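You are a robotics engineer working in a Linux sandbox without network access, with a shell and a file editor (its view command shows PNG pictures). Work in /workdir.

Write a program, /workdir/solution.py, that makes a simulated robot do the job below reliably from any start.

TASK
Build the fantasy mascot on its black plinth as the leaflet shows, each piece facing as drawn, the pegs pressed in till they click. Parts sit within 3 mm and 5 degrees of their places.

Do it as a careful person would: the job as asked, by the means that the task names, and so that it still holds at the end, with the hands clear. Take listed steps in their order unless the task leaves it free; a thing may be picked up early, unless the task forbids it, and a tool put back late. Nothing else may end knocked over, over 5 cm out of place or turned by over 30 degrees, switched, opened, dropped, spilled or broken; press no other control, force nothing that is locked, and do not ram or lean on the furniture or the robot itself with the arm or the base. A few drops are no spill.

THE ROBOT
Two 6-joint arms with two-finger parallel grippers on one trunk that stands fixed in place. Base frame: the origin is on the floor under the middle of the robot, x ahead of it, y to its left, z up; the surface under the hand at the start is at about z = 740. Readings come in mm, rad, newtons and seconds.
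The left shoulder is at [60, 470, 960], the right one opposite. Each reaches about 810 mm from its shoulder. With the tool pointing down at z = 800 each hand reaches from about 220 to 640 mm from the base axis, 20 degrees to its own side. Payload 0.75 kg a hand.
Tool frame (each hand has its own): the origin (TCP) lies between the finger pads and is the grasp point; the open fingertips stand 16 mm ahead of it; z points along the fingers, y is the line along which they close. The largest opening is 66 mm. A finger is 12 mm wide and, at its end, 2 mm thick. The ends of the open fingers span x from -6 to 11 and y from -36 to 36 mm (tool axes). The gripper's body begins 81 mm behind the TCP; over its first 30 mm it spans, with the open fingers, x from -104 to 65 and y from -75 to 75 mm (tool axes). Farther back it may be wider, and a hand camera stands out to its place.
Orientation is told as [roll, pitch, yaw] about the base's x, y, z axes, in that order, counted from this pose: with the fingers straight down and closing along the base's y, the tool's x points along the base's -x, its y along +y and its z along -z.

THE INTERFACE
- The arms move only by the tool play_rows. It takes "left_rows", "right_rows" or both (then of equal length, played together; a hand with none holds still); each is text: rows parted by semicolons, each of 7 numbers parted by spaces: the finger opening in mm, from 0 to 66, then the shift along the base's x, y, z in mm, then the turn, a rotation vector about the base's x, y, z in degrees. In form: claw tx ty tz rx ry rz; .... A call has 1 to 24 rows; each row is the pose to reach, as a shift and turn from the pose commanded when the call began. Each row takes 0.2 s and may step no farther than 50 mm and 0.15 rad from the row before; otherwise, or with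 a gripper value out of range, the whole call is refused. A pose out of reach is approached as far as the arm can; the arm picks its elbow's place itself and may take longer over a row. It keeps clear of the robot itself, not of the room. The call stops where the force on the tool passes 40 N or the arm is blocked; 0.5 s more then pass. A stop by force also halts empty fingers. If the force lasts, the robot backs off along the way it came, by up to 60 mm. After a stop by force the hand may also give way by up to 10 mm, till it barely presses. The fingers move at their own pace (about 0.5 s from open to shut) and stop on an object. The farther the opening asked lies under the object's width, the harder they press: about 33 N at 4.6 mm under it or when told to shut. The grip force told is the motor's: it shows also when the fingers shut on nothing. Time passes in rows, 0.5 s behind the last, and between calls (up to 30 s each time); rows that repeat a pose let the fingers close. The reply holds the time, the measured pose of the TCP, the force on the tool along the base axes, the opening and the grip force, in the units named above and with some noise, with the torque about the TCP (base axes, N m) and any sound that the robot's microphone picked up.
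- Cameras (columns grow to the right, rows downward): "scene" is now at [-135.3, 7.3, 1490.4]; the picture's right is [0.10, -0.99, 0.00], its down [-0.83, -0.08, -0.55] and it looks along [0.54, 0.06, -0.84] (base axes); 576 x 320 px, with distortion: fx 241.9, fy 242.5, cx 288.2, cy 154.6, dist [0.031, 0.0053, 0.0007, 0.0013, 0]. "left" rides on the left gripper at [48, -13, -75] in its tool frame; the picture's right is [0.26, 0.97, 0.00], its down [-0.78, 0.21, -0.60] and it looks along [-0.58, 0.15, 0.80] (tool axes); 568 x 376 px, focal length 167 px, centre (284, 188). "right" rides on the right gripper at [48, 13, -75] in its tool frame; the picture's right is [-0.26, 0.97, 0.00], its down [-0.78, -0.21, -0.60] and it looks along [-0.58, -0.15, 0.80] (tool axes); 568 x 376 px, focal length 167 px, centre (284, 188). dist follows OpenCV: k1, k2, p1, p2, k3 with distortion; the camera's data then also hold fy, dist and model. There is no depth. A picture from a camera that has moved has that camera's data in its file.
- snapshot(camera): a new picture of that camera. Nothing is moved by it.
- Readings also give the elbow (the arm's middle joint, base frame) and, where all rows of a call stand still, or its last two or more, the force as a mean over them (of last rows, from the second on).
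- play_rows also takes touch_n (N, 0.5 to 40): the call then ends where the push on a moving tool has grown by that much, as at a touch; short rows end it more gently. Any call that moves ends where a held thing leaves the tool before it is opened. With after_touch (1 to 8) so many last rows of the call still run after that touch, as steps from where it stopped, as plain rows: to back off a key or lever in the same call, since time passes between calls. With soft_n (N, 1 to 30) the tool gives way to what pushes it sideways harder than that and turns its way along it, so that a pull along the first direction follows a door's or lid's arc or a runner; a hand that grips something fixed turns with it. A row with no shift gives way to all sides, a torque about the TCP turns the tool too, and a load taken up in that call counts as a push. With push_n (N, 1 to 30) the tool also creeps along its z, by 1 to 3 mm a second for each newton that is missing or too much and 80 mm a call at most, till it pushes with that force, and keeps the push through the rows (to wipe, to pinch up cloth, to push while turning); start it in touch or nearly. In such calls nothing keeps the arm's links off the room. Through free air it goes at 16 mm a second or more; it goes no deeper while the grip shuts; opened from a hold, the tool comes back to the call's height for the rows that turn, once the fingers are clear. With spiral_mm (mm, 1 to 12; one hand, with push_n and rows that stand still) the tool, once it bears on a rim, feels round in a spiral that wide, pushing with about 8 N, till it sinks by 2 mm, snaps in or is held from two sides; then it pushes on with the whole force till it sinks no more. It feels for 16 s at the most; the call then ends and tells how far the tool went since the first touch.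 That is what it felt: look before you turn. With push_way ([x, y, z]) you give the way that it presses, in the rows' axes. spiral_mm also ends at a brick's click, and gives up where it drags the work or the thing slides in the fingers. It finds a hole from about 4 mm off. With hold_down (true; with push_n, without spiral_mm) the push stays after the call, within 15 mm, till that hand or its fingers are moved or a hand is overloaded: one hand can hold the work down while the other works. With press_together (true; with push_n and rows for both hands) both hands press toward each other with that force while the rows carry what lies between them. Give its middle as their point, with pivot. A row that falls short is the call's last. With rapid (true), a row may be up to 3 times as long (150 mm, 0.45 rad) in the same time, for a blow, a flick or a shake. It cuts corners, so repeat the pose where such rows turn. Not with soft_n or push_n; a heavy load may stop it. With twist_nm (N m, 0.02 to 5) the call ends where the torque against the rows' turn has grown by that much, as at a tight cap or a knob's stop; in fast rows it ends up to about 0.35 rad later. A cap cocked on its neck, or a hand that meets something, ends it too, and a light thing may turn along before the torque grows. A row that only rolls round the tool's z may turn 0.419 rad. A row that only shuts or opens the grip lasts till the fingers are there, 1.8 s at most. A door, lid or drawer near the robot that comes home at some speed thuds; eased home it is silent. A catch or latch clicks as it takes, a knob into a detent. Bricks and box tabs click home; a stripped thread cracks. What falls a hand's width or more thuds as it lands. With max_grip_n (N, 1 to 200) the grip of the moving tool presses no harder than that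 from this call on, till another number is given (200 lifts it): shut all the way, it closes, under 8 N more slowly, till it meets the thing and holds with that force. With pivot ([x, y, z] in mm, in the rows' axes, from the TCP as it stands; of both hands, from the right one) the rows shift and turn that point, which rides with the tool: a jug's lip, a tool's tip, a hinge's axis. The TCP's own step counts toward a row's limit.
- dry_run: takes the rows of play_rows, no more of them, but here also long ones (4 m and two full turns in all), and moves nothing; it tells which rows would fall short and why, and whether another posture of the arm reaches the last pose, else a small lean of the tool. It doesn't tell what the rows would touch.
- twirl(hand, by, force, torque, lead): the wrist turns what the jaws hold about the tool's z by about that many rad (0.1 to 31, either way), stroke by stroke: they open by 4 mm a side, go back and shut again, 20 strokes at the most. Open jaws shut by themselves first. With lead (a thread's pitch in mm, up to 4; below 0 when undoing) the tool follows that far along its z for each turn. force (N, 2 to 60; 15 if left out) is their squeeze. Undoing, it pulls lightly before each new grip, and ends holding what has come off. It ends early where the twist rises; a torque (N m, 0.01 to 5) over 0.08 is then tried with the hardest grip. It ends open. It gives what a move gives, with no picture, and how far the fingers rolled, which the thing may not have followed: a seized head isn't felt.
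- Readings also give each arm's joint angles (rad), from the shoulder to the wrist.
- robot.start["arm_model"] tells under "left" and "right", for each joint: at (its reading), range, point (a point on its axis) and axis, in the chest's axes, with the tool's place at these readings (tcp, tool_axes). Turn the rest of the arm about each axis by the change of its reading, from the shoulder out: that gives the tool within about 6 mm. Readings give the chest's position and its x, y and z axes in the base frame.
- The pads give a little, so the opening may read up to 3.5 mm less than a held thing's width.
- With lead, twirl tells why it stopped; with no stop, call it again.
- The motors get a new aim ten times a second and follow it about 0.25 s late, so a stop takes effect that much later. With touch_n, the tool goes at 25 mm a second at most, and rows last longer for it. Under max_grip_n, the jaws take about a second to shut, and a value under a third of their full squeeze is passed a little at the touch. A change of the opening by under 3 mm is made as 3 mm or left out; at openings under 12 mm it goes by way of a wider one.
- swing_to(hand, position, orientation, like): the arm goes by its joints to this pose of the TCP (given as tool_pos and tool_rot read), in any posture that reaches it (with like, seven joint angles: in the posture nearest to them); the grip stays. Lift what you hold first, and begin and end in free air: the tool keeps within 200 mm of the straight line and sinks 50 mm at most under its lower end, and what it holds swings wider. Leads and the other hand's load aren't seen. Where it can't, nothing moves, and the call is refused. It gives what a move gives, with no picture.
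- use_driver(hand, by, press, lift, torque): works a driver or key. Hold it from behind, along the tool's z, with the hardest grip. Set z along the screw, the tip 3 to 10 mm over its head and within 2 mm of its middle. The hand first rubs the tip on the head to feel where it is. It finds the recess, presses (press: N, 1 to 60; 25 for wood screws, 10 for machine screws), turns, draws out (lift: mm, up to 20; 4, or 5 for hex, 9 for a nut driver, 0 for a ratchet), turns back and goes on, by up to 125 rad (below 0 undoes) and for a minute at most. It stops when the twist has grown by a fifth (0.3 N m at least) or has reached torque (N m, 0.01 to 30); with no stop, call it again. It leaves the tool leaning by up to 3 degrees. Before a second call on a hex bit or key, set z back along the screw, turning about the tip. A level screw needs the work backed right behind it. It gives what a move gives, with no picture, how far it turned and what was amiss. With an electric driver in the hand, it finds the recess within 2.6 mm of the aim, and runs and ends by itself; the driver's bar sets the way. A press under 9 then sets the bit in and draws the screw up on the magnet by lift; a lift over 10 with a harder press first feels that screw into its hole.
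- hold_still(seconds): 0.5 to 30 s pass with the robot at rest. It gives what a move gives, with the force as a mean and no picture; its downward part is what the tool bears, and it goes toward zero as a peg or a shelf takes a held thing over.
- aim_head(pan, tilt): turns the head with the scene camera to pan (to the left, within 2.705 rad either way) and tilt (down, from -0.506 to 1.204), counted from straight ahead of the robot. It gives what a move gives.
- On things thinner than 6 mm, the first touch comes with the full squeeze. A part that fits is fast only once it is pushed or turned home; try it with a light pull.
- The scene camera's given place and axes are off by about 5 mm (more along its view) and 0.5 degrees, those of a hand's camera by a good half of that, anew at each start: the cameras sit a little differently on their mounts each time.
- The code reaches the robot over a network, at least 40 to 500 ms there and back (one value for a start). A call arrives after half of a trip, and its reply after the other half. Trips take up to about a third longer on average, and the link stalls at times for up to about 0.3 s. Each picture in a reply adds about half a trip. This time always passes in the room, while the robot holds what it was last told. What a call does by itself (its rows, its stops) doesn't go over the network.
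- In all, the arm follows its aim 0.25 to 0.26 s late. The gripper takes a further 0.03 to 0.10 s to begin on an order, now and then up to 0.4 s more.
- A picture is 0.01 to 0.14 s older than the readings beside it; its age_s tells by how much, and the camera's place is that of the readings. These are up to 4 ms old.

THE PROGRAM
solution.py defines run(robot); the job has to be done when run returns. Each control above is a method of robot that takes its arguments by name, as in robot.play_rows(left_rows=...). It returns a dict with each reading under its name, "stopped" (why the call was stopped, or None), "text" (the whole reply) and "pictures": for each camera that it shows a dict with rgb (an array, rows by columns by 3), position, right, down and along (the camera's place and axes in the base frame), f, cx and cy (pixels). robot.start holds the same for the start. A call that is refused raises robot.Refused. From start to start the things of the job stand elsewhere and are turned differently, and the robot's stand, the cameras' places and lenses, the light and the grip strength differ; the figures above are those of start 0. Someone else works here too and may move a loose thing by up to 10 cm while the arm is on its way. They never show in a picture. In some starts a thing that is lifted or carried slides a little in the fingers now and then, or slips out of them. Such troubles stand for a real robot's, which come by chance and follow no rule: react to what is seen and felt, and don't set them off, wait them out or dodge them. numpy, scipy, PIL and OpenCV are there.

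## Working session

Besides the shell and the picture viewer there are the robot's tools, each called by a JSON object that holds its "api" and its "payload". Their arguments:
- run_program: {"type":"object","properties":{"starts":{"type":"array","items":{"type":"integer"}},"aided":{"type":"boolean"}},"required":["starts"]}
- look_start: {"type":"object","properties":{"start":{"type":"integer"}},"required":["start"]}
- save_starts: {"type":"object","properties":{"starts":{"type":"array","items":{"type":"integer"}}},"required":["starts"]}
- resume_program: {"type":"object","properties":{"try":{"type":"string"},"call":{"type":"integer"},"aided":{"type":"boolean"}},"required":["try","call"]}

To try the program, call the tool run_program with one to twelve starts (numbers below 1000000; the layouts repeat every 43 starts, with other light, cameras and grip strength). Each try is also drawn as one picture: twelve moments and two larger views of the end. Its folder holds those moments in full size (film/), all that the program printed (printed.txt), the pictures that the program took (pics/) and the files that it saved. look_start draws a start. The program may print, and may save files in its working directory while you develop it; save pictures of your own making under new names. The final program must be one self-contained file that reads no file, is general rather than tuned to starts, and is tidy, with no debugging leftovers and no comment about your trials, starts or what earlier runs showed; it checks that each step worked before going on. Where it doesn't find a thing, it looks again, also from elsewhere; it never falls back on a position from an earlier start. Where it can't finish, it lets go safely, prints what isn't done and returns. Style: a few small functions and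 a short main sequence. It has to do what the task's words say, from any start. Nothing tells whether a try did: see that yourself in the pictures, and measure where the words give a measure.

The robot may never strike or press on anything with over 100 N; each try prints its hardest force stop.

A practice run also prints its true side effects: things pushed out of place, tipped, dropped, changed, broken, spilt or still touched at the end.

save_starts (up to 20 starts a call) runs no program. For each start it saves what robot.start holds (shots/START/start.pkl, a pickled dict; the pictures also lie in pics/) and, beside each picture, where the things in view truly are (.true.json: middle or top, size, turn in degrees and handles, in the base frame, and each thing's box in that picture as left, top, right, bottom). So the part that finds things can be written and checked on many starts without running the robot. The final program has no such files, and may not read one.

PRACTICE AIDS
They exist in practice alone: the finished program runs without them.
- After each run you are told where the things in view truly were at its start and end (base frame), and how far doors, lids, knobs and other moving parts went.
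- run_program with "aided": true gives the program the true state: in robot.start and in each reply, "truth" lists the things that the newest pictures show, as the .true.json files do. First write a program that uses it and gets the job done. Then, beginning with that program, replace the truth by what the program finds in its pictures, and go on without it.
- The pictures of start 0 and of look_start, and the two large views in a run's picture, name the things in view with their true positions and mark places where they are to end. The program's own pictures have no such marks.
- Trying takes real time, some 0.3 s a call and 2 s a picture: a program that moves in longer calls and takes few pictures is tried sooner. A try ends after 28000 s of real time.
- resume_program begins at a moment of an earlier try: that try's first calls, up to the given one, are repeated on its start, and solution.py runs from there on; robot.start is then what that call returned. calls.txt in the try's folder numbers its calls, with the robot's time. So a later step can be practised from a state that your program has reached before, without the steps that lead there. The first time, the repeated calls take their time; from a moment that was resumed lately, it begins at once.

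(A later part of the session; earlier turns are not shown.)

```bash
cd /workdir && ./lg 043_start48 0 7000 "FOUND|PLAN|PRESSED|SEAT|CUT|TROUBLE|ANEW|POKE|DRAW|BURDEN|SITE|PUSHED|LAY|GAVE|ASTRAY" 220 170
```

```text
[335 39] FOUND 20 [351.306 -487.401 692.57 455.178]
[335 51] PLAN hind leg (42, -17, 0) left 1 burden 0.0 cost 4.7 at [-5. 0. 4.] z [0.04 -0.97 0.26] y [0.99 -0. -0.16] w 35 p 35 wedge 0.04 hind leg [455.4 455.5 748.2] yaw
[438 55] PRESSED 22.0 of 24 [-0.04 -0.02 -1. ] [-0.1 -0.7 -1.4] [1.5 2.4 16.8] 0.0 1
[444 56] SEAT hind leg clicks 1 True [0.2 -0.1 -0.4] mm [0.4 0. 0.3] deg [42.2 -17.1 -0.4]
[444 60] PLAN front leg (-44, -17, 0) left 0 burden 0.3 cost 3.4 at [-1. 3. 52.] z [0.25 -0.93 -0.26] y [0.97 0.26 -0. ] w 23 p 24 wedge -0.11 front leg [433.9 365.5 747.
[515 64] PRESSED 16.0 of 15 [0.04 -0.04 -1. ] [0.3 0.1 -0.2] [0.4 -0.3 12.9] 0.0 0
[520 64] SEAT front leg clicks 0 True [0. -0.1 0.9] mm [0.3 -0.1 -0.5] deg [-44. -17.1 0.9]
[520 65] ANEW right cost 0.6 at [7. -4. 20.] z [0.73 -0.43 -0.53] y [0.5 0.87 -0.02] w 15 p 20 wedge 0.27
[564 65] PRESSED 30.0 of 32 [-0.14 -0.06 -1. ] [-0.7 -1.7 -1. ] [9.7 4. 22.6] 0.0 1
[569 66] SEAT front leg clicks 1 True [1. -0.6 -0.2] mm [-0.3 0.2 0.1] deg [-43. -17.6 -0.2]
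[569 70] PLAN front leg (-44, 17, 0) left 0 burden 1.6 cost 6.6 at [-0. 3. 53.] z [-0. -0.87 -0.5 ] y [-1. 0. 0.] w 23 p 24 wedge -0.09 front leg [692.7 300.3 746.7] yaw 
[649 83] PRESSED 12.0 of 16 [0.03 -0.03 -1. ] [-0.3 0.5 -0.8] [2.9 -3.5 8.5] 0.0 1
[654 84] SEAT front leg clicks 1 True [-0.1 -0.1 -0.2] mm [-0.4 0.3 0.1] deg [-44.1 16.9 -0.2]
[654 85] PLAN hind leg (42, 17, 0) left 2 burden 0.7 cost 7.5 at [-2. 3. 47.] z [0.27 -0.93 0.24] y [-0.96 -0.26 0.06] w 39 p 40 wedge 0.06 hind leg [593.5 143.9 748.4] y
[856 107] PRESSED 24.0 of 34 [-0.13 -0.01 -1. ] [0.3 0.9 -1.1] [5.3 -2.1 18. ] 0.0 1
[862 108] SEAT hind leg clicks 1 True [0.2 -0.3 0. ] mm [0.4 -0.4 -0.4] deg [42.2 16.7 0. ]
[862 111] BURDEN inf 8.167137500192522 body [408.2 226.8 771.9] yaw -74 tilt 0 low 738.0 ('set_aside', 'left', 'body')
[884 120] LAY [13.834] body [354.9 81.2 773.6] yaw 53 tilt 0 low 740.0
[904 121] PLAN body (0.5, 0, 86.8) right 0 burden 0.8 cost 4.5 at [-2. -0. 3.] z [0.3 -0. -0.95] y [-0. 1. -0.] w 58 p 58 wedge -0.04 body [353.8 81.4 771.4] yaw 53 tilt 
[953 128] CUT ["left hand out of reach, approached as far as the arm can: row 24 (row 24: the arm would meet the robot's body; short by 6.0 mm and 0.175 rad)"]
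[976 132] PRESSED 18.0 of 18 [-0. -0. -1.] [0.1 -0.2 0.1] [9.6 9.9 16.1] 0.0 0
[985 133] CUT ["left hand out of reach, approached as far as the arm can: row 1 (row 1: the arm would meet the robot's body; short by 5.0 mm and 0.122 rad)"]
[995 136] SEAT body clicks 0 True [0.6 0.1 -1.5] mm [-0.3 0.4 1. ] deg [1.1 0.1 85.3]
[995 142] PLAN spine (27.5, 0, 39.6) right 0 burden 0.0 cost 1.2 at [9. -0. 15.] z [0.71 -0. -0.71] y [0. 1. 0.] w 8 p 9 wedge 0.05 spine [446.5 -368.3 772.1] yaw 89 tilt
[1032 143] DRAW 0.4371179 0.17886414 -1.2 502 [-15.8 -1.6 -14.8] mm [0.3 0.1 0.3] deg [5.9 -0.3 -6. ]
[1120 158] PRESSED 18.0 of 22 [-0.13 -0.12 -1. ] [0.6 0.5 -4.1] [7.2 7.3 14.1] -0.3 1
[1126 159] SEAT spine clicks 1 True [-0. -0.1 0.2] mm [-0.4 -0.5 -0.3] deg [27.5 -0.1 39.8]
[1126 166] PLAN spine (-10.5, 0, 37.4) right 0 burden 0.0 cost 1.7 at [8. -0. 14.] z [0.63 -0. -0.78] y [0. 1. -0.] w 8 p 9 wedge 0.03 spine [446.3 -327.7 770.9] yaw -90 
[1165 166] DRAW 0.041859362 0.14687864 1.0 556 [-12.7 0.5 -16. ] mm [0.3 0. -0.1] deg [-0.1 -0.2 -5.3]
[1182 167] CUT ['stopped in row 19 (right hand): the held thing left the tool; the commanded pose is now the measured one']
[1184 167] TROUBLE 563 the spine slipped out of the fingers ['fill', 'place', 'insert', 'travel', 'follow', 'check_hold']
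[1252 176] PLAN spine (-10.5, 0, 37.4) right 0 burden 2.0 cost 4.7 at [8. -0. 14.] z [0.63 -0. -0.78] y [0. 1. -0.] w 8 p 9 wedge 0.03 spine [446.1 -236.9 771. ] yaw 90 t
[1287 177] DRAW 0.40560117 0.18676588 0.8 623 [-13.1 -2.6 -15.2] mm [0. -0.1 0.1] deg [9.6 1.7 -6.9]
[1356 203] TROUBLE 640 the spine or its seat is not to be seen ['fill', 'place', 'insert']
[1497 211] PRESSED 22.0 of 21 [-0.15 -0.11 -1. ] [-2. -1.9 -1.5] [5.3 5.2 15.4] 0.2 1
[1503 212] SEAT spine clicks 1 True [0.1 0. -0.3] mm [-0.3 -0.4 0.4] deg [-10.4 0. 37.1]
[1503 218] PLAN spine (-29.5, 0, 34.6) right 0 burden 0.1 cost 4.9 at [1. 0. 10.] z [0.26 -0. -0.97] y [0. 1. 0.] w 9 p 9 wedge -0.06 spine [447.5 -282.3 772.1] yaw 0 til
[1535 219] DRAW 0.7446572 0.028148068 -1.1 732 [-6.9 -0.5 -21. ] mm [-0.1 0.1 0. ] deg [0.7 0. -7.3]
[1612 245] TROUBLE 750 the spine or its seat is not to be seen ['fill', 'place', 'insert']
[1740 252] PRESSED 18.0 of 17 [-0.04 -0.01 -1. ] [-1. -0.4 -0.2] [4.5 4.6 16. ] 0.0 0
[1746 253] SEAT spine clicks 0 True [0. 0.2 1.4] mm [-0.7 -0.5 0.2] deg [-29.5 0.2 36. ]
[1746 254] ANEW right cost 4.2 at [1. -2. 20.] z [0.88 0.43 0.2 ] y [-0.47 0.87 0.18] w 10 p 11 wedge 0.16
[1791 260] PRESSED 28.0 of 27 [-0.04 0.04 -1. ] [-0.6 0.2 -1.3] [1.3 -1.6 26.8] 0.0 1
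[1796 269] SEAT spine clicks 1 True [0.3 0.1 -0.1] mm [-0.2 1.2 1.2] deg [-29.2 0.1 34.5]
[1796 272] PLAN spine (8.5, 0, 39) right 0 burden 0.0 cost 5.2 at [3. 0. 21.] z [0.5 -0. -0.87] y [0. 1. 0.] w 9 p 9 wedge 0.07 spine [445.5 -196. 771.2] yaw -90 tilt 0 l
[1847 273] DRAW 0.6378054 0.16993682 -2.5 864 [-11.2 1.6 -21.7] mm [0. 0.4 0.1] deg [-0.8 0.2 -5.8]
[1903 292] TROUBLE 880 the spine or its seat is not to be seen ['fill', 'place', 'insert']
[1920 292] CUT ['stopped in row 9 (right hand): the held thing left the tool; the commanded pose is now the measured one']
[1955 300] SEAT spine clicks 0 False [0. 0. 0.] mm [-0. -0. 0.] deg [8.5 0. 39. ]
[2030 306] TROUBLE 945 no spine is to be found ['fill', 'place', 'fetch']
[2078 307] TROUBLE 986 no spine is to be found ['fill', 'place', 'fetch']
[2127 309] TROUBLE 1027 no spine is to be found ['fill', 'place', 'fetch']
[2176 311] TROUBLE 1068 no spine is to be found ['fill', 'place', 'fetch']
[2226 313] TROUBLE 1109 no spine is to be found ['fill', 'place', 'fetch']
[2274 315] TROUBLE 1150 no spine is to be found ['fill', 'place', 'fetch']
[2323 316] TROUBLE 1191 no spine is to be found ['fill', 'place', 'fetch']
[2371 318] TROUBLE 1232 no spine is to be found ['fill', 'place', 'fetch']
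[2420 320] TROUBLE 1273 no spine is to be found ['fill', 'place', 'fetch']
[2470 322] TROUBLE 1314 no spine is to be found ['fill', 'place', 'fetch']
[2519 323] TROUBLE 1355 no spine is to be found ['fill', 'place', 'fetch']
[2568 325] GAVE UP the spine could not be fitted
[2575 325] TROUBLE 1398 no spine is to be found ['fill', 'place', 'fetch']
[2619 327] TROUBLE 1439 no spine is to be found ['fill', 'place', 'fetch']
[2668 328] TROUBLE 1480 no spine is to be found ['fill', 'place', 'fetch']
[2717 330] TROUBLE 1521 no spine is to be found ['fill', 'place', 'fetch']
[2766 332] TROUBLE 1562 no spine is to be found ['fill', 'place', 'fetch']
[2814 334] TROUBLE 1603 no spine is to be found ['fill', 'place', 'fetch']
[2863 336] TROUBLE 1644 no spine is to be found ['fill', 'place', 'fetch']
[2912 338] TROUBLE 1685 no spine is to be found ['fill', 'place', 'fetch']
[2961 339] TROUBLE 1726 no spine is to be found ['fill', 'place', 'fetch']
[3010 341] TROUBLE 1767 no spine is to be found ['fill', 'place', 'fetch']
[3060 343] TROUBLE 1808 no spine is to be found ['fill', 'place', 'fetch']
[3109 345] TROUBLE 1849 no spine is to be found ['fill', 'place', 'fetch']
[3158 347] GAVE UP the spine could not be fitted
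[3165 348] PLAN tail (65.8, 0, 29.7) left 0 burden 1.1 cost 4.7 at [25. 3. 57.] z [-0.5 -0.87 0. ] y [-0.87 0.5 0. ] w 17 p 18 wedge 0.12 tail [673.3 242. 746.9] yaw 168 
[3240 356] PRESSED 22.0 of 25 [-0.21 -0.33 -1. ] [-1.1 0.5 -1.8] [10.7 1.5 18.5] 0.0 1
[3245 357] SEAT tail clicks 1 True [0.2 0.2 0. ] mm [0.6 -0.1 0.5] deg [66. 0.2 29.7]
[3245 358] PLAN flame (23.9, 0, 64.9) right 2 burden 3.5 cost 15.0 at [0. 0. 9.] z [-0. -1. -0.] y [1. -0. 0.02] w 27 p 28 wedge -0.12 flame [351.2 -318.5 749.4] yaw -91 
[3296 359] TROUBLE 1958 the fingers missed the flame ['fill', 'place', 'bring', 'hand_over', 'take_hold']
[3475 373] TROUBLE 2030 a pose is out of reach ['fill', 'place', 'insert', 'lower_in', 'line_up', 'steer', 'glide', 'straight']
[3536 396] SEAT flame clicks 0 False [0. -0. -0.] mm [-0. -0. -0.] deg [23.9 0. 64.9]
[3620 409] TROUBLE 2105 no flame is to be found ['fill', 'place', 'fetch']
[3790 430] TROUBLE 2216 no flame is to be found ['fill', 'place', 'fetch']
[3883 444] TROUBLE 2277 no flame is to be found ['fill', 'place', 'fetch']
[3980 455] TROUBLE 2342 no flame is to be found ['fill', 'place', 'fetch']
[4085 471] TROUBLE 2413 no flame is to be found ['fill', 'place', 'fetch']
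[4173 478] CUT ['stopped in row 4 (right hand): the held thing left the tool; the commanded pose is now the measured one']
[4199 482] TROUBLE 2488 no flame is to be found ['fill', 'place', 'fetch']
[4266 530] BURDEN inf 2.7301323621057794 flame [549.9 -411.4 747. ] yaw -83 tilt 93 low 739.5 ('push', 'right', 'flame')
[4331 534] PUSHED [-66. -41. 0.] off [-0. 0. -0.] mm [-0. -0. 0.] deg flame [493.4 -440.9 747. ] yaw -135 tilt 93 low 739.5 False
[4331 536] PLAN flame (23.9, 0, 64.9) right 2 burden 0.0 cost 11.0 at [0. -3. 10.] z [0. 0.97 -0.26] y [-1. 0. -0.02] w 27 p 28 wedge -0.12 flame [517.3 -421.6 748.1] yaw
[4353 536] TROUBLE 2559 the fingers missed the flame ['fill', 'place', 'fetch', 'pick', 'take_hold']
[4380 584] BURDEN 6.2909693363925365 2.298314743825445 flame [518.3 -478.1 748.8] yaw 68 tilt 93 low 741.3 ('push', 'right', 'flame')
[4438 586] PUSHED [33. 48. 0.] off [7.5 -0.5 2.2] mm [0.8 1.4 9.1] deg flame [532.8 -446.3 747.6] yaw 39 tilt 94 low 740.0 True
[4438 587] PLAN flame (23.9, 0, 64.9) right 2 burden 0.2 cost 12.6 at [0. 3. 11.] z [0.01 -0.87 -0.5 ] y [1. -0. 0.02] w 27 p 28 wedge -0.11 flame [532.8 -446.3 747.6] ya
[4576 594] PRESSED 12.0 of 32 [-0.25 -0.23 -1. ] [1. 0.1 -1.2] [-4. -5.5 8.8] 0.0 1
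[4583 594] SEAT flame clicks 1 True [-0.4 0.1 0.5] mm [0.2 -0.5 0.1] deg [23.5 0.1 65.4]
[4583 595] PLAN neck (-58.1, 0, 30.8) left 1 burden 0.8 cost 4.8 at [-7. 0. 18.] z [-0.97 0. 0.26] y [-0. -1. 0.] w 40 p 42 wedge 0.03 neck [676.4 362.7 754.7] yaw -139 t
[4699 605] PRESSED 22.0 of 34 [0.13 0.21 -1. ] [-0.1 -0.4 -1.3] [-7.5 -11.8 21.1] 0.0 1
[4704 606] SEAT neck clicks 1 True [-0.7 -0.1 -0.2] mm [0. -0. 0.2] deg [-58.8 -0.1 30.6]
[4704 607] PLAN head (-28.1, 0, 58.8) left 0 burden 1.1 cost 4.5 at [21. 2. 3.] z [-0.02 -0.5 -0.87] y [0.01 -0.87 0.5 ] w 53 p 54 wedge -0.11 head [376. 392.3 761.4] yaw
[4803 625] PRESSED 16.0 of 15 [0.11 -0. -1. ] [0.7 -0.1 -0.8] [-2.4 1. 11.4] 0.0 0
[4808 625] SEAT head clicks 0 True [-0.9 0.9 1.6] mm [-0.8 0.1 0.4] deg [-29. 0.9 60.4]
[4808 626] POKE right (16.4, 0) cost 0.1 at [15. 0. 31.] z [0.2 -0.03 -0.98] y [-0.98 -0.06 -0.2 ] w 0 p 0 wedge 0.00
[4835 626] PRESSED 20 of 30 [0.09 0.08 -1. ] [-1.7 -1.8 -1.3] [3.8 4.1 19.2] 0.0 1
[4851 627] SEAT head clicks 1 True [-1.3 1.4 0.3] mm [0.1 -0.1 0.5] deg [-29.4 1.4 59.1]
[4851 668] BURDEN 10.559300513734215 5.1394450252792705 left horn [410.9 -221.2 744.8] yaw 165 tilt 101 low 739.9 ('push', 'right', 'left horn')
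[4935 674] PUSHED [-16. 46. 0.] off [0. -0. 0.] mm [0. -0. 0.] deg left horn [395.5 -214.3 744.8] yaw -178 tilt 101 low 739.9 False
[4935 675] PLAN left horn (5.6, -10, 22.7) right 1 burden 1.3 cost 6.0 at [1. -2. 4.] z [-0.5 0.87 0.01] y [-0.87 -0.5 -0. ] w 12 p 12 wedge -0.00 left horn [396.9 -187.2
[5048 683] PRESSED 18.0 of 25 [0.06 0.22 -1. ] [-0.7 0.6 -1.3] [-0.7 -5.8 15.5] -0.3 1
[5054 684] SEAT left horn clicks 1 True [-0.2 -0.2 -0.2] mm [-0.2 0.6 -1.4] deg [5.4 -10.2 22.5]
[5054 716] BURDEN inf 34.58259397020163 right horn [652. -239.3 746.3] yaw -28 tilt 84 low 739.5 ('set_aside', 'right', 'right wing')
[5114 717] DRAW 0.68060666 0.35168418 -0.0 2853 [-1.1 11.4 -21.4] mm [0.1 -0.1 -0.1] deg [17. 4.7 -3.4]
[5116 719] LAY [15.361] right wing [357.9 -224.3 795.1] yaw 65 tilt 0 low 740.0
[5122 719] CUT ['stopped in row 9 (right hand): the held thing left the tool; the commanded pose is now the measured one']
[5124 719] TROUBLE 2858 the right wing slipped out of the fingers ['fill', 'place', 'fetch', 'set_aside', 'lay_down', 'travel', 'follow', 'check_hold']
[5153 739] BURDEN inf 7.763261758837988 right horn [652. -239.3 746.3] yaw -28 tilt 84 low 739.5 ('push', 'right', 'right horn')
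[5209 743] PUSHED [23. -76. 0.] off [0. 0. 0.] mm [0. -0. 0.] deg right horn [678.9 -274.8 746.3] yaw -47 tilt 84 low 739.5 False
[5209 746] PLAN right horn (5.6, 10, 22.7) right 1 burden 4.7 cost 10.4 at [2. 2. 3.] z [-0.68 -0.68 0.27] y [0.71 -0.71 0.01] w 12 p 12 wedge -0.01 right horn [693.6 -26
[5333 755] PRESSED 9.0 of 30 [0.21 0.06 -1. ] [0. 0. 0.] [1.6 -8.1 5.9] 0.0 1
[5338 756] SEAT right horn clicks 1 True [-0.2 -0.2 -0. ] mm [0.4 0.1 -1. ] deg [5.4 9.8 22.7]
[5338 757] PLAN left ear (31.2, -12, 23.8) right 1 burden 0.0 cost 5.6 at [0. 0. -10.] z [-1. 0. -0.] y [0. 1. 0.] w 6 p 6 wedge 0.00 left ear [513.3 -487.9 748.3] yaw -2
[5350 758] TROUBLE 2950 the left ear is not where it was ['fill', 'place', 'fetch', 'pick', 'come_to_loose']
[5385 763] PLAN left ear (31.2, -12, 23.8) right 1 burden 2.0 cost 7.7 at [2. 0. -10.] z [-0.5 0. 0.87] y [-0. -1. -0.] w 6 p 7 wedge 0.00 left ear [494.5 -550.1 750.5] y
[5495 777] PRESSED 16.0 of 22 [-0.07 0.13 -1. ] [-0.7 0.3 -1.2] [-1.4 0.8 12.5] 0.0 1
[5500 778] SEAT left ear clicks 1 True [-0.2 -0.2 -0.1] mm [0.2 -0.5 -0. ] deg [31. -12.2 23.7]
[5500 779] PLAN right ear (31.2, 12, 23.8) right 1 burden 0.9 cost 8.1 at [3. 0. -10.] z [-0.97 0. -0.26] y [0. 1. 0.] w 6 p 7 wedge 0.00 right ear [371.3 -399.9 747.6] y
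[5589 783] PRESSED 16.0 of 23 [0.19 -0.15 -1. ] [1.2 -0.5 -1.9] [-1.3 -1.7 12.7] 0.0 1
[5594 784] SEAT right ear clicks 1 True [-0.4 0.4 0.2] mm [-0.2 0.1 -0.1] deg [30.8 12.4 24. ]
[5594 787] PLAN left wing (-20.3, -17, 33) right 2 burden 1.3 cost 18.2 at [4. -8. 34.] z [-0. -0.93 -0.36] y [0.96 0.1 -0.26] w 51 p 53 wedge -0.34 left wing [608.1 -470
[5767 809] PRESSED 22.0 of 21 [-0.43 -0.01 -1. ] [-2.1 -1.7 0.2] [1.8 -4. 15.2] 0.0 0
[5772 811] SEAT left wing clicks 0 True [-0.1 -0.1 1.3] mm [0.2 0. 0.2] deg [-20.4 -17.1 34.3]
[5772 811] ANEW left cost 6.6 at [18. -20. 59.] z [-0.25 -0.65 -0.72] y [0.87 0.18 -0.46] w 50 p 50 wedge 0.12
[5816 812] PRESSED 26.0 of 25 [-0.34 0.01 -1. ] [-1.3 1.1 -1. ] [15.4 -8. 24.5] -0.6 1
[5821 813] SEAT left wing clicks 1 True [-0.2 -0.2 0.4] mm [-0.3 0.1 -1.4] deg [-20.5 -17.2 33.4]
[5821 815] PLAN right wing (-20.3, 17, 33) right 1 burden 0.0 cost 6.6 at [-0. -3. -11.] z [0. 0.97 -0.26] y [-1. 0. 0.] w 7 p 8 wedge 0.00 right wing [366.5 -305.4 745.8
[5919 832] PRESSED 20.0 of 20 [0.03 -0.27 -1. ] [-0.2 0.6 -1.9] [-2.5 3.3 9.8] 0.0 1
[5924 833] SEAT right wing clicks 1 True [0.1 -0.6 0.2] mm [-0.5 -0.2 0.3] deg [-20.2 16.4 33.2]
```

```bash
cd /workdir && cat src/a_geo.py src/f_arm.py src/g_world.py src/k_move.py
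```

```text
"""Builds the fantasy mascot on its plinth.

Every piece has a painted 3D model that is fitted to the pictures of the hand cameras. A piece is
picked up, handed over where the first grasp does not suit its seat, steered over its hole while
the other hand watches, pressed home and checked. Lengths are in mm, poses are 4x4 matrices.
"""
from collections import namedtuple
from contextlib import suppress
from functools import lru_cache, partial
from itertools import groupby, product

import cv2
import numpy as np
from scipy.interpolate import CubicSpline
from scipy.linalg import block_diag
from scipy.optimize import least_squares
from scipy.sparse import csc_matrix
from scipy.spatial import ConvexHull, cKDTree
from scipy.spatial.distance import cdist
from scipy.spatial.transform import Rotation

# ---------------------------------------------------------------- geometry

UP = np.array([0., 0., 1.])
DOWN = np.diag([-1., 1., -1.])


def turn(vector):
    return Rotation.from_rotvec(vector).as_matrix()


def turn_of(R):
    return Rotation.from_matrix(R).as_rotvec()


def pose(R=np.eye(3), p=(0, 0, 0)):
    R, p = np.asarray(R), np.asarray(p)
    T = np.zeros(np.broadcast_shapes(R.shape[:-2], p.shape[:-1]) + (4, 4))
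    T[..., :3, :3], T[..., :3, 3], T[..., 3, 3] = R, p, 1
    return T


def shift(x=0., y=0., z=0.):
    return pose(p=(x, y, z))


def inv(T):
    return np.linalg.inv(T)


def apply(T, points):
    points = np.asarray(points)
    place = T[..., None, :3, 3] if points.ndim > 1 else T[..., :3, 3]
    return points @ np.swapaxes(T[..., :3, :3], -1, -2) + place


def norm(v):
    return np.linalg.norm(v, axis=-1)


def unit(v):
    return v / (norm(v)[..., None] + 1e-12)


def step_pose(d):
    return pose(turn(d[..., 3:]), d[..., :3])


def step_of(T):
    return np.concatenate([T[..., :3, 3], turn_of(T[..., :3, :3])], -1)


def adjoint(T):
    R = T[:3, :3]
    return np.block([[R, np.cross(T[:3, 3], R.T).T], [np.zeros((3, 3)), R]])


def weight(mm, rad):
    return np.diag(np.r_[np.ones(3) * mm, np.ones(3) * rad] ** -2)


def box(xs, ys, zs):
    return np.array([[x, y, z] for x in xs for y in ys for z in zs], float)


def planes_of(corners):
    return np.unique(ConvexHull(corners).equations.round(4), axis=0)
# ---------------------------------------------------------------- moving the arms


class Trouble(Exception):
    """A step did not work out."""


class Stopped(Trouble):
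    """A move was cut short."""


class Arm:
    """One arm. Readings and aims are the motors' angles; q, tool and camera are the calibrated ones."""

    def __init__(self, world, name):
        self.world, self.name, self.side = world, name, SIDES[name]
        (self.offset, self.mount, self.trim), self.base = np.zeros((3, 6)), pose()
        self.claw, self.other, self.astray = 66., None, True
        self.load, self.grip, self.grasp = None, None, None
        self.note(world.robot.start)
        self.aim = self.reading

    def note(self, reply):
        self.reading = np.delete(reply[self.name + '_joint angles'], 2)
        self.opening, self.force = reply[self.name + '_opening'], np.array(reply[self.name + '_ft_force'])
        R = Rotation.from_euler('xyz', reply[self.name + '_tool_rot']).as_matrix() @ DOWN
        self.note_pose(pose(R, reply[self.name + '_tool_pos']))

    def note_pose(self, T):
        """Takes the joint angles from the tool's pose, which is read more finely."""
        finer = joints_for(self.side, T)
        if np.abs(finer - self.reading).max() < .1:
            self.reading = finer
        if self.load:
            self.load.T = self.tool @ self.grip

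    @property
    def q(self):
        return self.reading + self.offset

    @property
    def tool(self):
        return self.pose_at(self.q)

    @property
    def lens(self):
        return lens(self.side) @ step_pose(self.mount)

    def pose_at(self, q):
        return self.base @ chain(self.side, q)[0]

    def joints_for(self, T):
        return joints_for(self.side, inv(self.base) @ T)

    def rows(self, aims):
        here, poses = chain(self.side, self.aim)[0], chain(self.side, aims)[0]
        turns = np.degrees(turn_of(poses[:, :3, :3] @ here[:3, :3].T))
        rows = np.c_[np.full(len(aims), self.claw), poses[:, :3, 3] - here[:3, 3], turns]
        return ';'.join(' '.join('%.3f' % value for value in row) for row in rows)

    def resync(self):
        """Commands the pose that the arm is in, so that its aim is known again."""
        self.aim, self.astray = resting_aim(self, self.q), True
        T = chain(self.side, self.aim)[0]
        angles = Rotation.from_matrix(T[:3, :3] @ DOWN).as_euler('xyz')
        with suppress(Trouble):
            reply = self.world.call('swing_to', hand=self.name, position=T[:3, 3].tolist(),
                                    orientation=angles.tolist(), like=np.insert(self.aim, 2, 0).tolist())
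            self.astray = bool(cut_short(reply))


def row_steps(side, way, pace=1.):
    """Aims along a way in joint space, one for each row."""
    fine = np.vstack([np.linspace(a, b, 40, endpoint=False) for a, b in zip(way, way[1:])] + [way[-1]])
    T = chain(side, fine)[0]
    cost = np.max([norm(np.diff(T[:, :3, 3], axis=0)) / 45, np.abs(np.diff(fine, axis=0)).max(1) / .3,
                   norm(turn_of(T[1:, :3, :3] @ np.swapaxes(T[:-1, :3, :3], 1, 2))) / .135], 0)
    cost = np.r_[0, np.cumsum(cost / pace + 1e-9)]
    marks = np.linspace(0, cost[-1], int(cost[-1]) + 2)[1:]
    return np.stack([np.interp(marks, cost, column) for column in fine.T], 1)


def cut_short(reply):
    return reply['stopped'] or 'out of reach' in reply['text']


def play(aims, rest=1, **options):
    """Plays a list of aims for each given arm and returns the last reply."""
    count = max(len(a) for a in aims.values()) + rest
    aims = {arm: np.array(a)[np.minimum(np.arange(count), len(a) - 1)] for arm, a in aims.items()}
    world = next(iter(aims)).world
    for i in range(0, count, 24):
        rows = {arm.name + '_rows': arm.rows(a[i:i + 24]) for arm, a in aims.items()}
        reply = world.call('play_rows', **rows, **options)
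        for arm, a in aims.items():
            arm.aim = a[i:i + 24][-1]
        if cut_short(reply):
            say('CUT', [line for line in reply['text'].split('\n') if 'row' in line])  # DEV
            for arm in world.arms:
                arm.resync()
            break
    return reply
# ---------------------------------------------------------------- what is where

TABLE, DECK = 740., 762.
# Sections of a finger: z, x from, x to, y from, y to (y counts from half the opening).
FINGER = np.array([[16, -2, 10, 0, 2], [0, -4.5, 12, 1, 8.5], [-38, -16, 20, 6, 22], [-47, -20, 23, 7, 25.5],
                   [-57, -22, 25, 7.5, 25.5], [-62, -20, 20, 8, 30], [-75, -20, 20, 8, 30]])
FINGER_Z = np.array([15, 12.5, 9.5, 6, 2, -3, -9, -16, -24, -33, -43, -53, -66])
# The rest of a hand as balls: x, y, z, radius.
PALM = np.array([[0, y, -92, 26] for y in range(-57, 58, 19)] + [[46, y, -90, 22] for y in (-13, 13)]
                + [[-35, 0, -115, 26], [-55, 0, -112, 26], [0, 0, -130, 38], [0, 0, -165, 38], [0, 0, -200, 38]]
                + [[x, y, z, 19] for x in (-68, -88) for y in (-9, 9) for z in (-97, -117)], float)


def finger_section(z):
    return [np.interp(-z, -FINGER[:, 0], column) for column in FINGER.T[1:]]


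def finger_balls():
    x0, x1, y0, y1 = finger_section(FINGER_Z)
    r = (y1 - y0) / 2
    return np.vstack([np.c_[x0 + r + (x1 - x0 - 2 * r) * k, y0 + r, FINGER_Z, r] for k in np.linspace(0, 1, 3)])


def hand_balls(opening):
    """Balls that fill a hand, in the tool's frame, for one opening or many."""
    fingers = finger_balls() + np.multiply.outer(opening, [[0, .5, 0, 0]])
    return np.concatenate([fingers, fingers * [1, -1, 1, 1], np.broadcast_to(PALM, np.shape(opening) + PALM.shape)], -2)


def hand_solids(opening):
    """Corners of the convex blocks that a hand hides things behind."""
    levels = (17, 11, 5, -2, -12, -24, -38, -47, -57, -75)
    sections = []
    for z in levels:
        x0, x1, y0, y1 = finger_section(z)
        rim = (17 - z) / 25
        sections.append(box((x0 - rim, x1 + rim), np.array([y0 - rim / 2, y1 + rim]) + opening / 2, [z]))
    slices = [np.vstack(pair) * [1, side, 1] for pair in zip(sections, sections[1:]) for side in (1, -1)]
    return slices + [box((-22, 22), (-77, 77), (-72, -112)), box((-106, -20), (-28, 28), (-80, -135)),
                     box((-35, 35), (-35, 35), (-112, -220)), box((22, 67), (-30, 30), (-72, -110))]


class Thing:
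    def __init__(self, kind, T):
        self.kind, self.T, self.seated = kind, T, False

    def points(self, step=2.):
        return apply(self.T, cloud(self.kind, step)[0])

    @property
    def middle(self):
        points = self.points(4.)
        return (points.min(0) + points.max(0)) / 2


class World:
    """The arms, the pieces with the plinth first, and the outlines of the racks and of the leaflet."""

    def __init__(self, robot):
        self.robot, self.clicks = robot, 0
        left, right = self.arms = [Arm(self, name) for name in SIDES]
        left.other, right.other = right, left
        self.things, self.racks, self.leaflet, self.clutter = [], [], None, np.zeros((0, 3))
        self.greys = {name: [] for name in ('scene', *SIDES)}
        self.extent = np.array([[400., -300], [450, 300]])

    def call(self, control, **arguments):
        """Works one of the robot's controls, and takes note of the readings and the sounds."""
        try:
            reply = getattr(self.robot, control)(**arguments)
        except self.robot.Refused as refusal:
            raise Trouble('a move was refused') from refusal
        self.clicks += str(reply.get('heard')).count('snap')
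        for arm in self.arms:
            arm.note(reply)
        return reply

    def widen(self, places):
        """Takes note that the table reaches to these places."""
        places = np.r_[self.extent, places[:, :2]]
        self.extent = np.array([places.min(0), places.max(0)])

    @property
    def plinth(self):
        return self.things[0]

    def decks(self):
        """Corners of the tops of the plinth and of the racks."""
        return self.racks + [apply(thing.T, [[-105, -55, 0], [105, -55, 0], [105, 55, 0], [-105, 55, 0]])
                             for thing in self.things[:1]]

    def blocks(self):
        """The plinth and the racks as the planes round them."""
        return [planes_of(np.r_[top, top - 100 * UP]) for top in self.decks()]
# ---------------------------------------------------------------- keeping clear


def placed(T, balls):
    """Balls (x, y, z, radius) carried by poses."""
    centres = apply(T, balls[..., :3])
    return np.concatenate([centres, np.broadcast_to(balls[..., 3:], centres.shape[:-1] + (1,))], -1)


def padded_hand(opening):
    """The hand's balls with a margin that grows away from the fingertips."""
    balls = hand_balls(opening)
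    balls[..., 3] += .035 * np.clip(10 - balls[..., 2], 0, 130)
    return balls


def forearm_balls(side, q):
    points = chain(side, q)[1]
    share = np.linspace(.15, 1, 6)[:, None]
    centres = points[..., 3:4, :] * (1 - share) + points[..., 2:3, :] * share
    return np.concatenate([centres, np.full_like(centres[..., :1], 38)], -1)


def trunk_gap(arm, q):
    """How far a hand stays, by its readings, from the zone that the robot keeps free round its cart and its arms' feet."""
    rail = np.c_[box((-18, 18), (-75, 75), (-80, -110)), np.full(8, 6)]
    x, y, z, radius = np.moveaxis(placed(chain(arm.side, q - arm.offset)[0], np.r_[PALM, rail, [[0, 0, 0, 20]]]), -1, 0)
    sides = np.array([[x - 175, z - 833], [np.hypot(x - 14, np.abs(y) - 470) - 147, z - 889]])
    return (np.hypot(*np.maximum(sides, 0).swapaxes(0, 1)).min(0) - radius).min(-1)


@lru_cache
def piece_balls(kind):
    points = cloud(kind, 3.)[0]
    points = points[np.unique(np.floor(points / (12 if kind == 'body' else 6)), axis=0, return_index=True)[1]]
    return np.c_[points, np.ones(len(points))]


def ball_skins(balls):
    skins = []
    for *centre, radius in balls:
        k = np.arange(int(min(8 + 4 * radius, 120))) + .5
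        z = 1 - 2 * k / len(k)
        skins.append(centre + radius * np.c_[np.sqrt(1 - z * z) * np.cos(2.4 * k), np.sqrt(1 - z * z) * np.sin(2.4 * k), z])
    return np.vstack(skins)


class Obstacles:
    """The room as it is now, less some things, with some arms in it and with things that are yet to come."""

    def __init__(self, world, without=(), arms=(), coming=()):
        points = [thing.points() for thing in [*world.things[1:], *coming] if thing not in without]
        for arm in arms:
            points += [ball_skins(np.r_[placed(arm.tool, hand_balls(arm.claw if arm.load is None else arm.opening)),
                                        forearm_balls(arm.side, arm.q)])]
        self.tree = cKDTree(np.vstack(points + [world.clutter, np.zeros(3)]), balanced_tree=False)
        self.solids = world.blocks() + [planes_of(leaflet_corners(world.leaflet))]
        self.walls = np.maximum(np.abs(world.extent[:, 1]) + 135, 605)

    def gaps(self, balls, limit, table=TABLE):
        """The least clearance of each set of balls, counted up to a limit."""
        centres, radii = np.nan_to_num(balls[..., :3]), balls[..., 3]
        gaps = np.min([centres[..., 2] - table, centres[..., 1] + self.walls[0], self.walls[1] - centres[..., 1]], 0)
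        for planes in self.solids:
            gaps = np.minimum(gaps, (centres @ planes[:, :3].T + planes[:, 3]).max(-1))
        for chosen in (radii < 6, (radii >= 6) & (radii < 20), radii >= 20):
            if chosen.any():
                near = self.tree.query(centres[chosen], distance_upper_bound=radii[chosen].max() + limit)[0]
                gaps[chosen] = np.minimum(gaps[chosen], near)
        return np.minimum((gaps - radii).min(-1), limit)

    def room(self, arm, q, limit=25):
        """The clearance of an arm and its load at joint angles."""
        T = arm.pose_at(q)
        balls = padded_hand(arm.claw) if arm.load is None else np.r_[
            padded_hand(arm.opening), placed(arm.grip, piece_balls(arm.load.kind))]
        gaps = self.gaps(np.concatenate([placed(T, balls), forearm_balls(arm.side, q)], -2), limit)
        return np.minimum(gaps, 4 * trunk_gap(arm, q))


def effort(q, other):
    """About how many rows a move between joint angles takes."""
    return norm((q - other) * [11, 11, 9, 5, 5, 5])


def route(obstacles, arm, goal):
    """A free way in joint space: straight, over the top, or by a random detour. None if there is none."""
    start, rise = arm.q, np.array([0, -1., 0, 0, 0, 0])
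    ends = obstacles.room(arm, np.array([start, goal]))
    ways = [[start, start + a * rise, goal + b * rise, goal] for a, b in product((0, .1, .22, .4, .7), repeat=2)]
    for _ in range(150):
        a, b = RANDOM.normal(size=(2, 6)) * [.2, .2, .2, .5, .4, .5] * RANDOM.uniform(.2, 1.3)
        ways.append([start, np.clip(start + a + .15 * rise, LOWEST, HIGHEST),
                     np.clip(goal + b + .15 * rise, LOWEST, HIGHEST), goal])
    for way in sorted(np.array(ways), key=lambda way: effort(way[1:], way[:-1]).sum()):
        for pace in (1.5, .25):
            steps = row_steps(arm.side, way, pace)
            tips = arm.pose_at(np.r_[[start], steps])[:, :3, 3]
            gone = np.cumsum(norm(np.diff(tips, axis=0)))
            needed = np.minimum(20, np.minimum(ends[0] + .2 * gone, ends[1] + .2 * (gone[-1] - gone)) - 4)
            if (obstacles.room(arm, steps) < needed).any():
                break
        else:
            return way


# ---------------------------------------------------------------- steering the soft arms

STIFFNESS = np.array([85., 285, 255, 60, 90, 15])


def lead(side, q, motion):
    """By how much the aims must lead the joints to make up for sag and for friction against a motion."""
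    T, points, axes = chain(side, q)
    elbow, wrist = points[..., 2, :], points[..., 3, :]
    masses = (1, 7.8, .8 * elbow + .2 * points[..., 0, :]), (2, 7.4, .4 * elbow + .6 * wrist), (
        5, 8.8, wrist + 110 * T[..., :3, 2] - 8 * T[..., :3, 0])
    load = sum(force / 1000 * (np.cross(middle[..., None, :] - points, -UP) * axes).sum(-1) * (np.arange(6) <= last)
               for last, force, middle in masses)
    band = np.array([2.7, 4, 7.7, 4.3, 3.5, 3.5]) + np.array([0, 1.25, 0, 0, 0, 0]) * np.abs(load)
    return (band * np.tanh(motion / .002) - np.array([0, 2.35, 2.2, 9, 2, 0]) * load) / 1000


def resting_aim(arm, q):
    return q - arm.offset + lead(arm.side, q, 0)


def aims_along(arm, way, pace=1.):
    """The rows' aims that take an arm along a way of true joint angles."""
    dense = [np.linspace(a, b, 6)[1:] for a, b in zip(way, way[1:])]
    motion = np.repeat(np.diff(way, axis=0), 5, axis=0)
    dense = np.vstack(dense)
    aims = dense - arm.offset + lead(arm.side, dense, motion) + arm.trim
    return row_steps(arm.side, np.r_[[arm.aim], aims], pace)


def check_hold(arm, lost=False):
    if arm.load and (lost or arm.opening < 1.5):
        kind, arm.load = arm.load.kind, None
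        raise Trouble('the %s slipped out of the fingers' % kind)


def follow(ways, pace=1., still=False, **options):
    """Moves arms along their ways. With still, the aims end where friction holds the joints best."""
    aims = {arm: aims_along(arm, way, pace) for arm, way in ways.items()}
    if still:
        for arm, way in ways.items():
            middle = resting_aim(arm, way[-1]) + arm.trim
            aims[arm] = np.r_[aims[arm], [aims[arm][-1]] * 2, [middle]]
    reply = play(aims, rest=0 if still else 1, **options)
    for arm, way in ways.items(): note_move(arm, way, still)  # DEV
    for arm in ways:
        check_hold(arm, '%s hand): the held thing left' % arm.name in reply['text'])
    if cut_short(reply):
        raise Stopped('the arm was stopped')


def straight(arm, *poses):
    """The way on which the tool goes from pose to pose in straight lines."""
    way, here = [arm.q], arm.tool
    for T in poses:
        count = int(norm(T[:3, 3] - here[:3, 3]) / 15) + 1
        step = step_of(inv(here) @ T)
        way += list(arm.joints_for(here @ step_pose(np.linspace(0, 1, count + 1)[1:, None] * step)))
        here = T
    if slack(np.array(way[1:])).min() < -.12 or np.abs(np.diff(way, axis=0)).max() > .6:
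        raise Trouble('a pose is out of reach')
    return np.array(way)


def glide(arm, *poses, pace=.5, still=False, **options):
    follow({arm: straight(arm, *poses)}, pace, still, **options)


def home(arm):
    return arm.joints_for(pose(spin(1, -.5) @ DOWN, [330, 480 * arm.side, 1010]))


def arm_balls(arm, q):
    return np.concatenate([placed(arm.pose_at(q), hand_balls(66.)), forearm_balls(arm.side, q)], -2)


def between(balls, others):
    return (cdist(balls[:, :3], others[:, :3]) - balls[:, 3:] - others[:, 3]).min()


def make_room(world, arm, *postures):
    """Sends the other arm home if it is near where an arm has to go."""
    other = arm.other
    if min(between(arm_balls(arm, q), arm_balls(other, other.q)) for q in postures) < 70:
        travel(world, other, home(other))


def free_way(world, arm, goal):
    """A free way to joint angles; the other arm makes room if it has to."""
    way = route(Obstacles(world, [arm.load], [arm.other]), arm, goal)
    if way is None and effort(arm.other.q, home(arm.other)) > 1:
        aside = route(Obstacles(world, [arm.other.load], [arm]), arm.other, home(arm.other))
        if aside is not None:
            follow({arm.other: aside})
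            way = route(Obstacles(world, [arm.load], [arm.other]), arm, goal)
    if way is None:
        raise Trouble('there is no free way')
    return way


def travel(world, arm, goal, still=False):
    """Takes an arm to joint angles. After a stop it backs off, and goes on more slowly."""
    arm.trim, way = np.zeros(6), free_way(world, arm, goal)
    try:
        follow({arm: way}, still=still)
    except Stopped:
        steps = np.r_[way[:1], row_steps(arm.side, way)]
        follow({arm: np.array([arm.q, steps[max(effort(steps, arm.q).argmin() - 2, 0)]])}, .4)
        follow({arm: free_way(world, arm, goal)}, .4, still)
    if arm.astray or norm(arm.tool[:3, 3] - arm.pose_at(goal)[:3, 3]) > 17:
        say('ASTRAY', arm.name, arm.astray, change(arm.pose_at(goal), arm.tool))  # DEV
        arm.resync()


def viewpoints(obstacles, arm, target, distances, lowest=.5, count=1500, room=18):
    """Free joint angles at which the camera has a point in the clear part of its picture, and the lines of sight."""
    bearing, height = RANDOM.uniform([-np.pi, np.sin(lowest)], [np.pi, 1], (count, 2)).T
    R = spin(2, bearing) @ spin(1, np.arccos(height)) @ DOWN @ spin(2, RANDOM.uniform(-np.pi, np.pi, count))
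    sight = R @ unit(np.array([-.1, .05 * arm.side, 1]))
    eye = target - sight * RANDOM.uniform(*distances, (count, 1))
    q = arm.joints_for(pose(R, eye - R @ arm.lens[:3, 3]))
    keep = np.flatnonzero(slack(q) > .05)
    keep = keep[obstacles.room(arm, q[keep], room + 1) > room]
    return q[keep], sight[keep]


def look_at(world, arms, target, distances, sights=()):
    """A picture of a point by the arm that gets there most easily, from another side than the given lines of sight."""
    options = []
    for arm in arms:
        q, sight = viewpoints(Obstacles(world, [arm.load]), arm, target, distances, .75)
        costs = effort(q, arm.q) + 4 * sight[:, 2] + sum(30 * np.maximum(.6 - norm(sight - old), 0) for old in sights)
        options += [(costs[i] + 3 * np.abs(q[i, 0]), arm, q[i]) for i in np.argsort(costs)[:3]]
    for _, arm, q in sorted(options, key=lambda option: option[0]):
        with suppress(Trouble):
            make_room(world, arm, q)
            travel(world, arm, q)
            return snapshot(world, arm.name)
```

```bash
cd /workdir && cat src/p_hands.py
```

```text
# ---------------------------------------------------------------- picking up and handing over


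def set_claw(arm, opening):
    arm.claw = float(opening)
    play({arm: [arm.aim]})


def steer(arm, T, pace=.3):
    """Moves the tool to a pose, and learns from what is left of the error."""
    glide(arm, T, pace=pace, still=True)
    arm.trim = arm.trim + .3 * np.clip(arm.joints_for(T) - arm.q, -.01, .01)


def take_hold(arm, thing, grasp):
    """Goes in from the pose behind a grasp and shuts the fingers on the piece."""
    T = thing.T @ grasp.G[0]
    for _ in range(4):
        steer(arm, T @ shift(z=-10), .4)
        if norm(apply(inv(T), arm.tool[:3, 3]) + 10 * UP) < 1.2:
            break
    for _ in range(2):
        glide(arm, T, pace=.2, still=True)
        say('  at grasp', change(T, arm.tool), arm.force)  # DEV
        if norm(arm.tool[:3, 3] - T[:3, 3]) < 1.3:
            break
    else:
        play({arm: [resting_aim(arm, arm.q)]})
    opening, grip = arm.claw, inv(arm.tool) @ thing.T
    if norm(arm.tool[:3, 3] - T[:3, 3]) < 7:
        set_claw(arm, 0)
    say('  shut', thing.kind, arm.opening, grasp.width)  # DEV
    if arm.claw or not max(grasp.width[0] - 7, 2) < arm.opening < grasp.width[0] + 6:
        let_go(arm, opening)
        raise Trouble('the fingers missed the %s' % thing.kind)
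    grip[1, 3] += grasp.G[0, :3, 1] @ (inv(grip)[:3, 3] - grasp.G[0, :3, 3])
    arm.load, arm.grip, arm.grasp = thing, about_pads(.8 * grasp.skew[0]) @ grip, grasp


def let_go(arm, opening):
    arm.load = None
    set_claw(arm, opening)
    glide(arm, arm.tool @ shift(z=-12), arm.tool @ shift(z=-BACK), pace=.3)


def held(arm):
    """The grasp that a hand has now."""
    return arm.grasp._replace(G=inv(arm.grip)[None], cost=np.zeros(1))


def holder_of(world):
    return next((arm for arm in world.arms if arm.load), None)


def both_views(world):
    return [snapshot(world, name) for name in SIDES]


def matched(result, limit):
    return (result.misfit < limit) & (result.pixels > 60)


def match(thing, views, sway, spread, pivot, scatter):
    """Fits a thing to views. If that fails, poses scattered about a pivot are tried. Tells whether it matches."""
    start, fronts = thing.T, [view.front([thing]) for view in views]
    result = fit([[thing]], views, [spread], (3, 2, 1.4, 1.4, 1, 1, .7), sway, fronts)
    say('  match', thing.kind, result.misfit, result.pixels, change(inv(pivot) @ start, inv(pivot) @ thing.T))  # DEV
    if matched(result, .4):
        return True
    moves = pivot @ step_pose(RANDOM.uniform(-1, 1, (40, 6)) * scatter) @ inv(pivot)
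    trials = [Thing(thing.kind, T) for T in (thing.T, start, *moves @ start)]
    for grains, kept in (((3, 3, 2), 8), ((2, 1.4, 1.4), 2), ((1, 1, 1, .7, .7), 1)):
        results = [fit([[trial]], views, [(6, np.minimum(5 * np.array(spread[1]), .2))], grains, sway, fronts) for trial in trials]
        seen = np.array([result.pixels[0] for result in results])
        order = np.argsort([result.misfit[0] for result in results] + (seen < .4 * np.median(seen)))
        trials, result = [trials[i] for i in order[:kept]], results[order[0]]
    say('  wide match', result.misfit, seen, change(inv(pivot) @ start, inv(pivot) @ trials[0].T))  # DEV
    thing.T = trials[0].T if matched(result, .45) else start
    return thing.T is not start


def leeway(arm, thing):
    """About what, and how far, a piece may have shifted and turned in a hand or on its own."""
    if arm:
        return arm.tool @ shift(PAD_MIDDLE, 0, 8), [10, 1, 10, .05, .6, .05]
    return shift(*thing.middle), [8, 8, 1, .03, .03, .3]


def sways(views, arm):
    """How far the cameras may be off, if one hand's camera is taken to be right."""
    return [(.3, .002) if view.arm is arm else (2.5, .007) if arm else (1.5, .005) for view in views]


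def fit_load(arm, views):
    """Measures how a piece sits in a hand, where it may have slid or swung."""
    check_hold(arm)
    found = match(arm.load, views, sways(views, arm), (2.5, .1), *leeway(arm, arm.load))
    arm.grip = inv(arm.tool) @ arm.load.T
    return found


def come_to(world, arm, thing, grasp, floor=None):
    """Takes an open hand to the pose behind a grasp."""
    arm.claw = crowding(Obstacles(world, [thing]), arm, grasp, thing.T, floor)[1][0]
    q = arm.joints_for(thing.T @ grasp.G[0] @ pose(p=np.outer([-BACK, 0], UP)))
    make_room(world, arm, *q)
    travel(world, arm, q[0])


def come_to_loose(world, arm, thing, grasp):
    """Comes to a piece on the table, and measures from there how it lies."""
    come_to(world, arm, thing, grasp, floor_of(thing))
    if not match(thing, [snapshot(world, arm.name)], (.3, .001), (2, .04), *leeway(None, thing)):
        raise Trouble('the %s is not where it was' % thing.kind)


def grain(view, grid, racked):
    """The fine pattern that a picture shows on a grid of points in the racks' tops."""
    free = (racked & (view.sample(shrink(view.front(), 7), grid) > view.project(grid)[1] - 8)).astype(np.float32)
    seen = np.log(view.sample(view.level(1).mean(2), grid) + 10) * free
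    return (blur(seen, 1) / (blur(free, 1) + 1e-3) - blur(seen, 4) / (blur(free, 4) + 1e-3)) * free


def draw_out(world, arm):
    """Wiggles the held piece out of a rack. If the rack comes along, it is set back."""
    T, foot, before = arm.tool, lowest_of(arm.load), snapshot(world, arm.name)
    grid = np.dstack([*np.mgrid[-50.:51, -50:51] + foot[:2, None, None], np.full((101, 101), DECK - 2)])
    racked, height = in_rack(world, grid - 5 * UP), DECK + 8 - foot[2]
    pattern = grain(before, grid, racked)[4:-4, 4:-4]
    wiggles = [pose(spin(2, .06 * (-1) ** k), foot + .8 * spin(2, 2.1 * k)[0] + 2 * k * UP) @ shift(*-foot) @ T for k in range(7)]
    play({arm: [resting_aim(arm, arm.q)]})
    glide(arm, *wiggles, shift(z=height) @ T, pace=.15)
    after, rise = snapshot(world, arm.name), arm.tool[:3, 3] - T[:3, 3]
    stays, rises = (cv2.matchTemplate(grain(after, grid + moved, racked), pattern, cv2.TM_CCORR_NORMED).max() for moved in (0, rise))
    say('  DRAW', stays, rises, round(height - rise[2], 1), CLOCK[1], change(T, arm.tool), arm.force); dump((world, before, after, grid), 'draw_%d.pkl' % CLOCK[1])  # DEV
    if rises > stays + .12 or rise[2] < height - 5:
        kind = arm.load.kind
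        glide(arm, T, pace=.1)
        let_go(arm, arm.grasp.passage[0] + 12)
        raise Trouble('the %s sticks in the rack' % kind)


def pick(world, thing, arm, grasp):
    racked = in_rack(world, lowest_of(thing))
    come_to_loose(world, arm, thing, grasp)
    take_hold(arm, thing, grasp)
    if racked:
        draw_out(world, arm)
    glide(arm, shift(z=RISE - 20 * racked) @ arm.tool, pace=.25)
    fit_load(arm, [snapshot(world, arm.name)])


def meeting(world, giver, grasp):
    """Joint angles of both arms for a hand-over, the taker's still behind its grasp; None if there are none."""
    taker, count = giver.other, 6000
    tools = pose(Rotation.random(count, RANDOM).as_matrix(), RANDOM.uniform([250, -170, 830], [520, 170, 1050], (count, 3)))
    back = pose(p=np.outer([0, -BACK], UP))[:, None]
    a, b = giver.joints_for(tools @ back), taker.joints_for(tools @ giver.grip @ grasp.G[0] @ back)
    costs = short_of(np.minimum(slack(a), slack(b)).min(0), .35, .08, .1) + tools[:, 2, 3] / 60 + (
        effort(a[0], giver.q) + effort(b[1], taker.q)) / 12
    obstacles = Obstacles(world, [giver.load])
    for i in cheapest(costs, 80):
        ours, theirs = arm_balls(giver, a[0, i]), arm_balls(taker, b[0, i])
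        if (min(obstacles.room(giver, a[:, i]).min(), obstacles.room(taker, b[:, i]).min()) > 24
                and min(between(ours[-6:], theirs), between(ours, theirs[-6:])) > 30):
            return a[0, i], b[1, i]


def hand_over(world, giver, grasp, postures):
    taker, thing = giver.other, giver.load
    make_room(world, giver, postures[0])
    travel(world, giver, postures[0], still=True)
    taker.claw = min(grasp.passage[0] + 12, 66)
    travel(world, taker, postures[1], still=True)
    views = both_views(world)
    fit_load(giver, views)
    fit([[thing]], views, [(2, .02)], (1, .7, .7), sways(views, taker))
    take_hold(taker, thing, grasp)
    let_go(giver, np.clip(giver.grasp.passage[0] + 10, 12, 66))
    taker.note_pose(chain(taker.side, taker.reading)[0])
    fit_load(taker, both_views(world))


def bring(world, arm, goal, tried):
    """Hands the held piece over till it is in a grasp that can seat it. Returns the arm that has it then."""
    for hand_overs in (2, 1, 1, 0):
        obstacles, kind = Obstacles(world, [arm.load]), arm.load.kind
        stay = seatable(obstacles, arm, kind, held(arm), goal, 1).cost.min(initial=np.inf)
        say('  stay', stay)  # DEV
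        if stay < HAND_OVER + 1.5 or stay < np.inf and not hand_overs:
            return arm
        options = unlike(takers(obstacles, arm.other, kind, goal, hand_overs), tried)
        costs = clash(held(arm), options)[0] + options.cost
        say('  options', np.sort(costs)[:4])  # DEV
        for i in np.argsort(costs)[:min((costs < stay - 1).sum(), 8)]:
            postures = meeting(world, arm, options.take([i]))
            if postures:
                tried.append(options.G[i])
                hand_over(world, arm, options.take([i]), postures)
                arm = arm.other
                break
        else:
            if stay < np.inf:
                return arm
    raise Trouble('no grasp can seat the %s' % kind)


def room_at(obstacles, kind, poses, limit):
    return obstacles.gaps(placed(poses, piece_balls(kind)[::2]), limit, 0)


def sequel(world, obstacles, kind, poses):
    """For poses of a piece on the table, the drawback of taking it from there straight to its seat."""
    goal, costs = next(thing.T for thing in blueprint(world) if thing.kind == kind), np.full(len(poses), 30.)
    for arm in world.arms:
        grasps = seatable(obstacles, arm, kind, grasps_of(kind), goal, 100).varied(8)
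        for i, cost in enumerate(grasps.cost):
            costs = np.minimum(costs, cost + strain(arm, grasps.take([i])._replace(G=poses @ grasps.G[i]), pose()))
    return costs


def lay_down(world, arm):
    """Puts the held piece down on a free part of the table; a heavy one so that it needs no hand-over."""
    kind, obstacles, count = arm.load.kind, Obstacles(world, [arm.load]), 20000
    attitudes = rest_attitudes(kind)[:1 if kind in BALANCE else None]
    R = spin(2, RANDOM.uniform(-np.pi, np.pi, count)) @ RANDOM.choice(attitudes, count)
    heights = -(R[:, 2] @ hull_of(kind).T).min(1)
    places = np.c_[RANDOM.uniform(*world.extent, (count, 2)), TABLE + heights]
    poses = pose(R, places - R @ middle_of(kind))
    ways = held(arm).take(np.zeros(count, int))._replace(G=poses @ inv(arm.grip))
    reach = norm(places[:, :2] - [60, 470 * arm.side])
    ways = ways.plus(strain(arm, ways, pose()) + heights / 4 + ((reach - 400) / 150) ** 2
                     + short_of(norm(places - world.plinth.middle), 230, 0, 50))
    ways = ways.plus(short_of(room_at(obstacles, kind, ways.G @ arm.grip, 45), 45, 6, 15))
    if kind in BALANCE:
        ways = ways.plus(sequel(world, obstacles, kind, ways.G @ arm.grip))
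    ways = ways.varied(100)
    way = best_of({arm: ways.plus(crowding(obstacles, arm, ways, pose())[0])})[1]
    say('  LAY', way.cost, describe(Thing(kind, way.G[0] @ arm.grip)))  # DEV
    q = arm.joints_for(shift(z=RISE) @ way.G[0])
    make_room(world, arm, q)
    travel(world, arm, q)
    glide(arm, way.G[0], pace=.15)
    let_go(arm, crowding(obstacles, arm, way, pose())[1][0])
```

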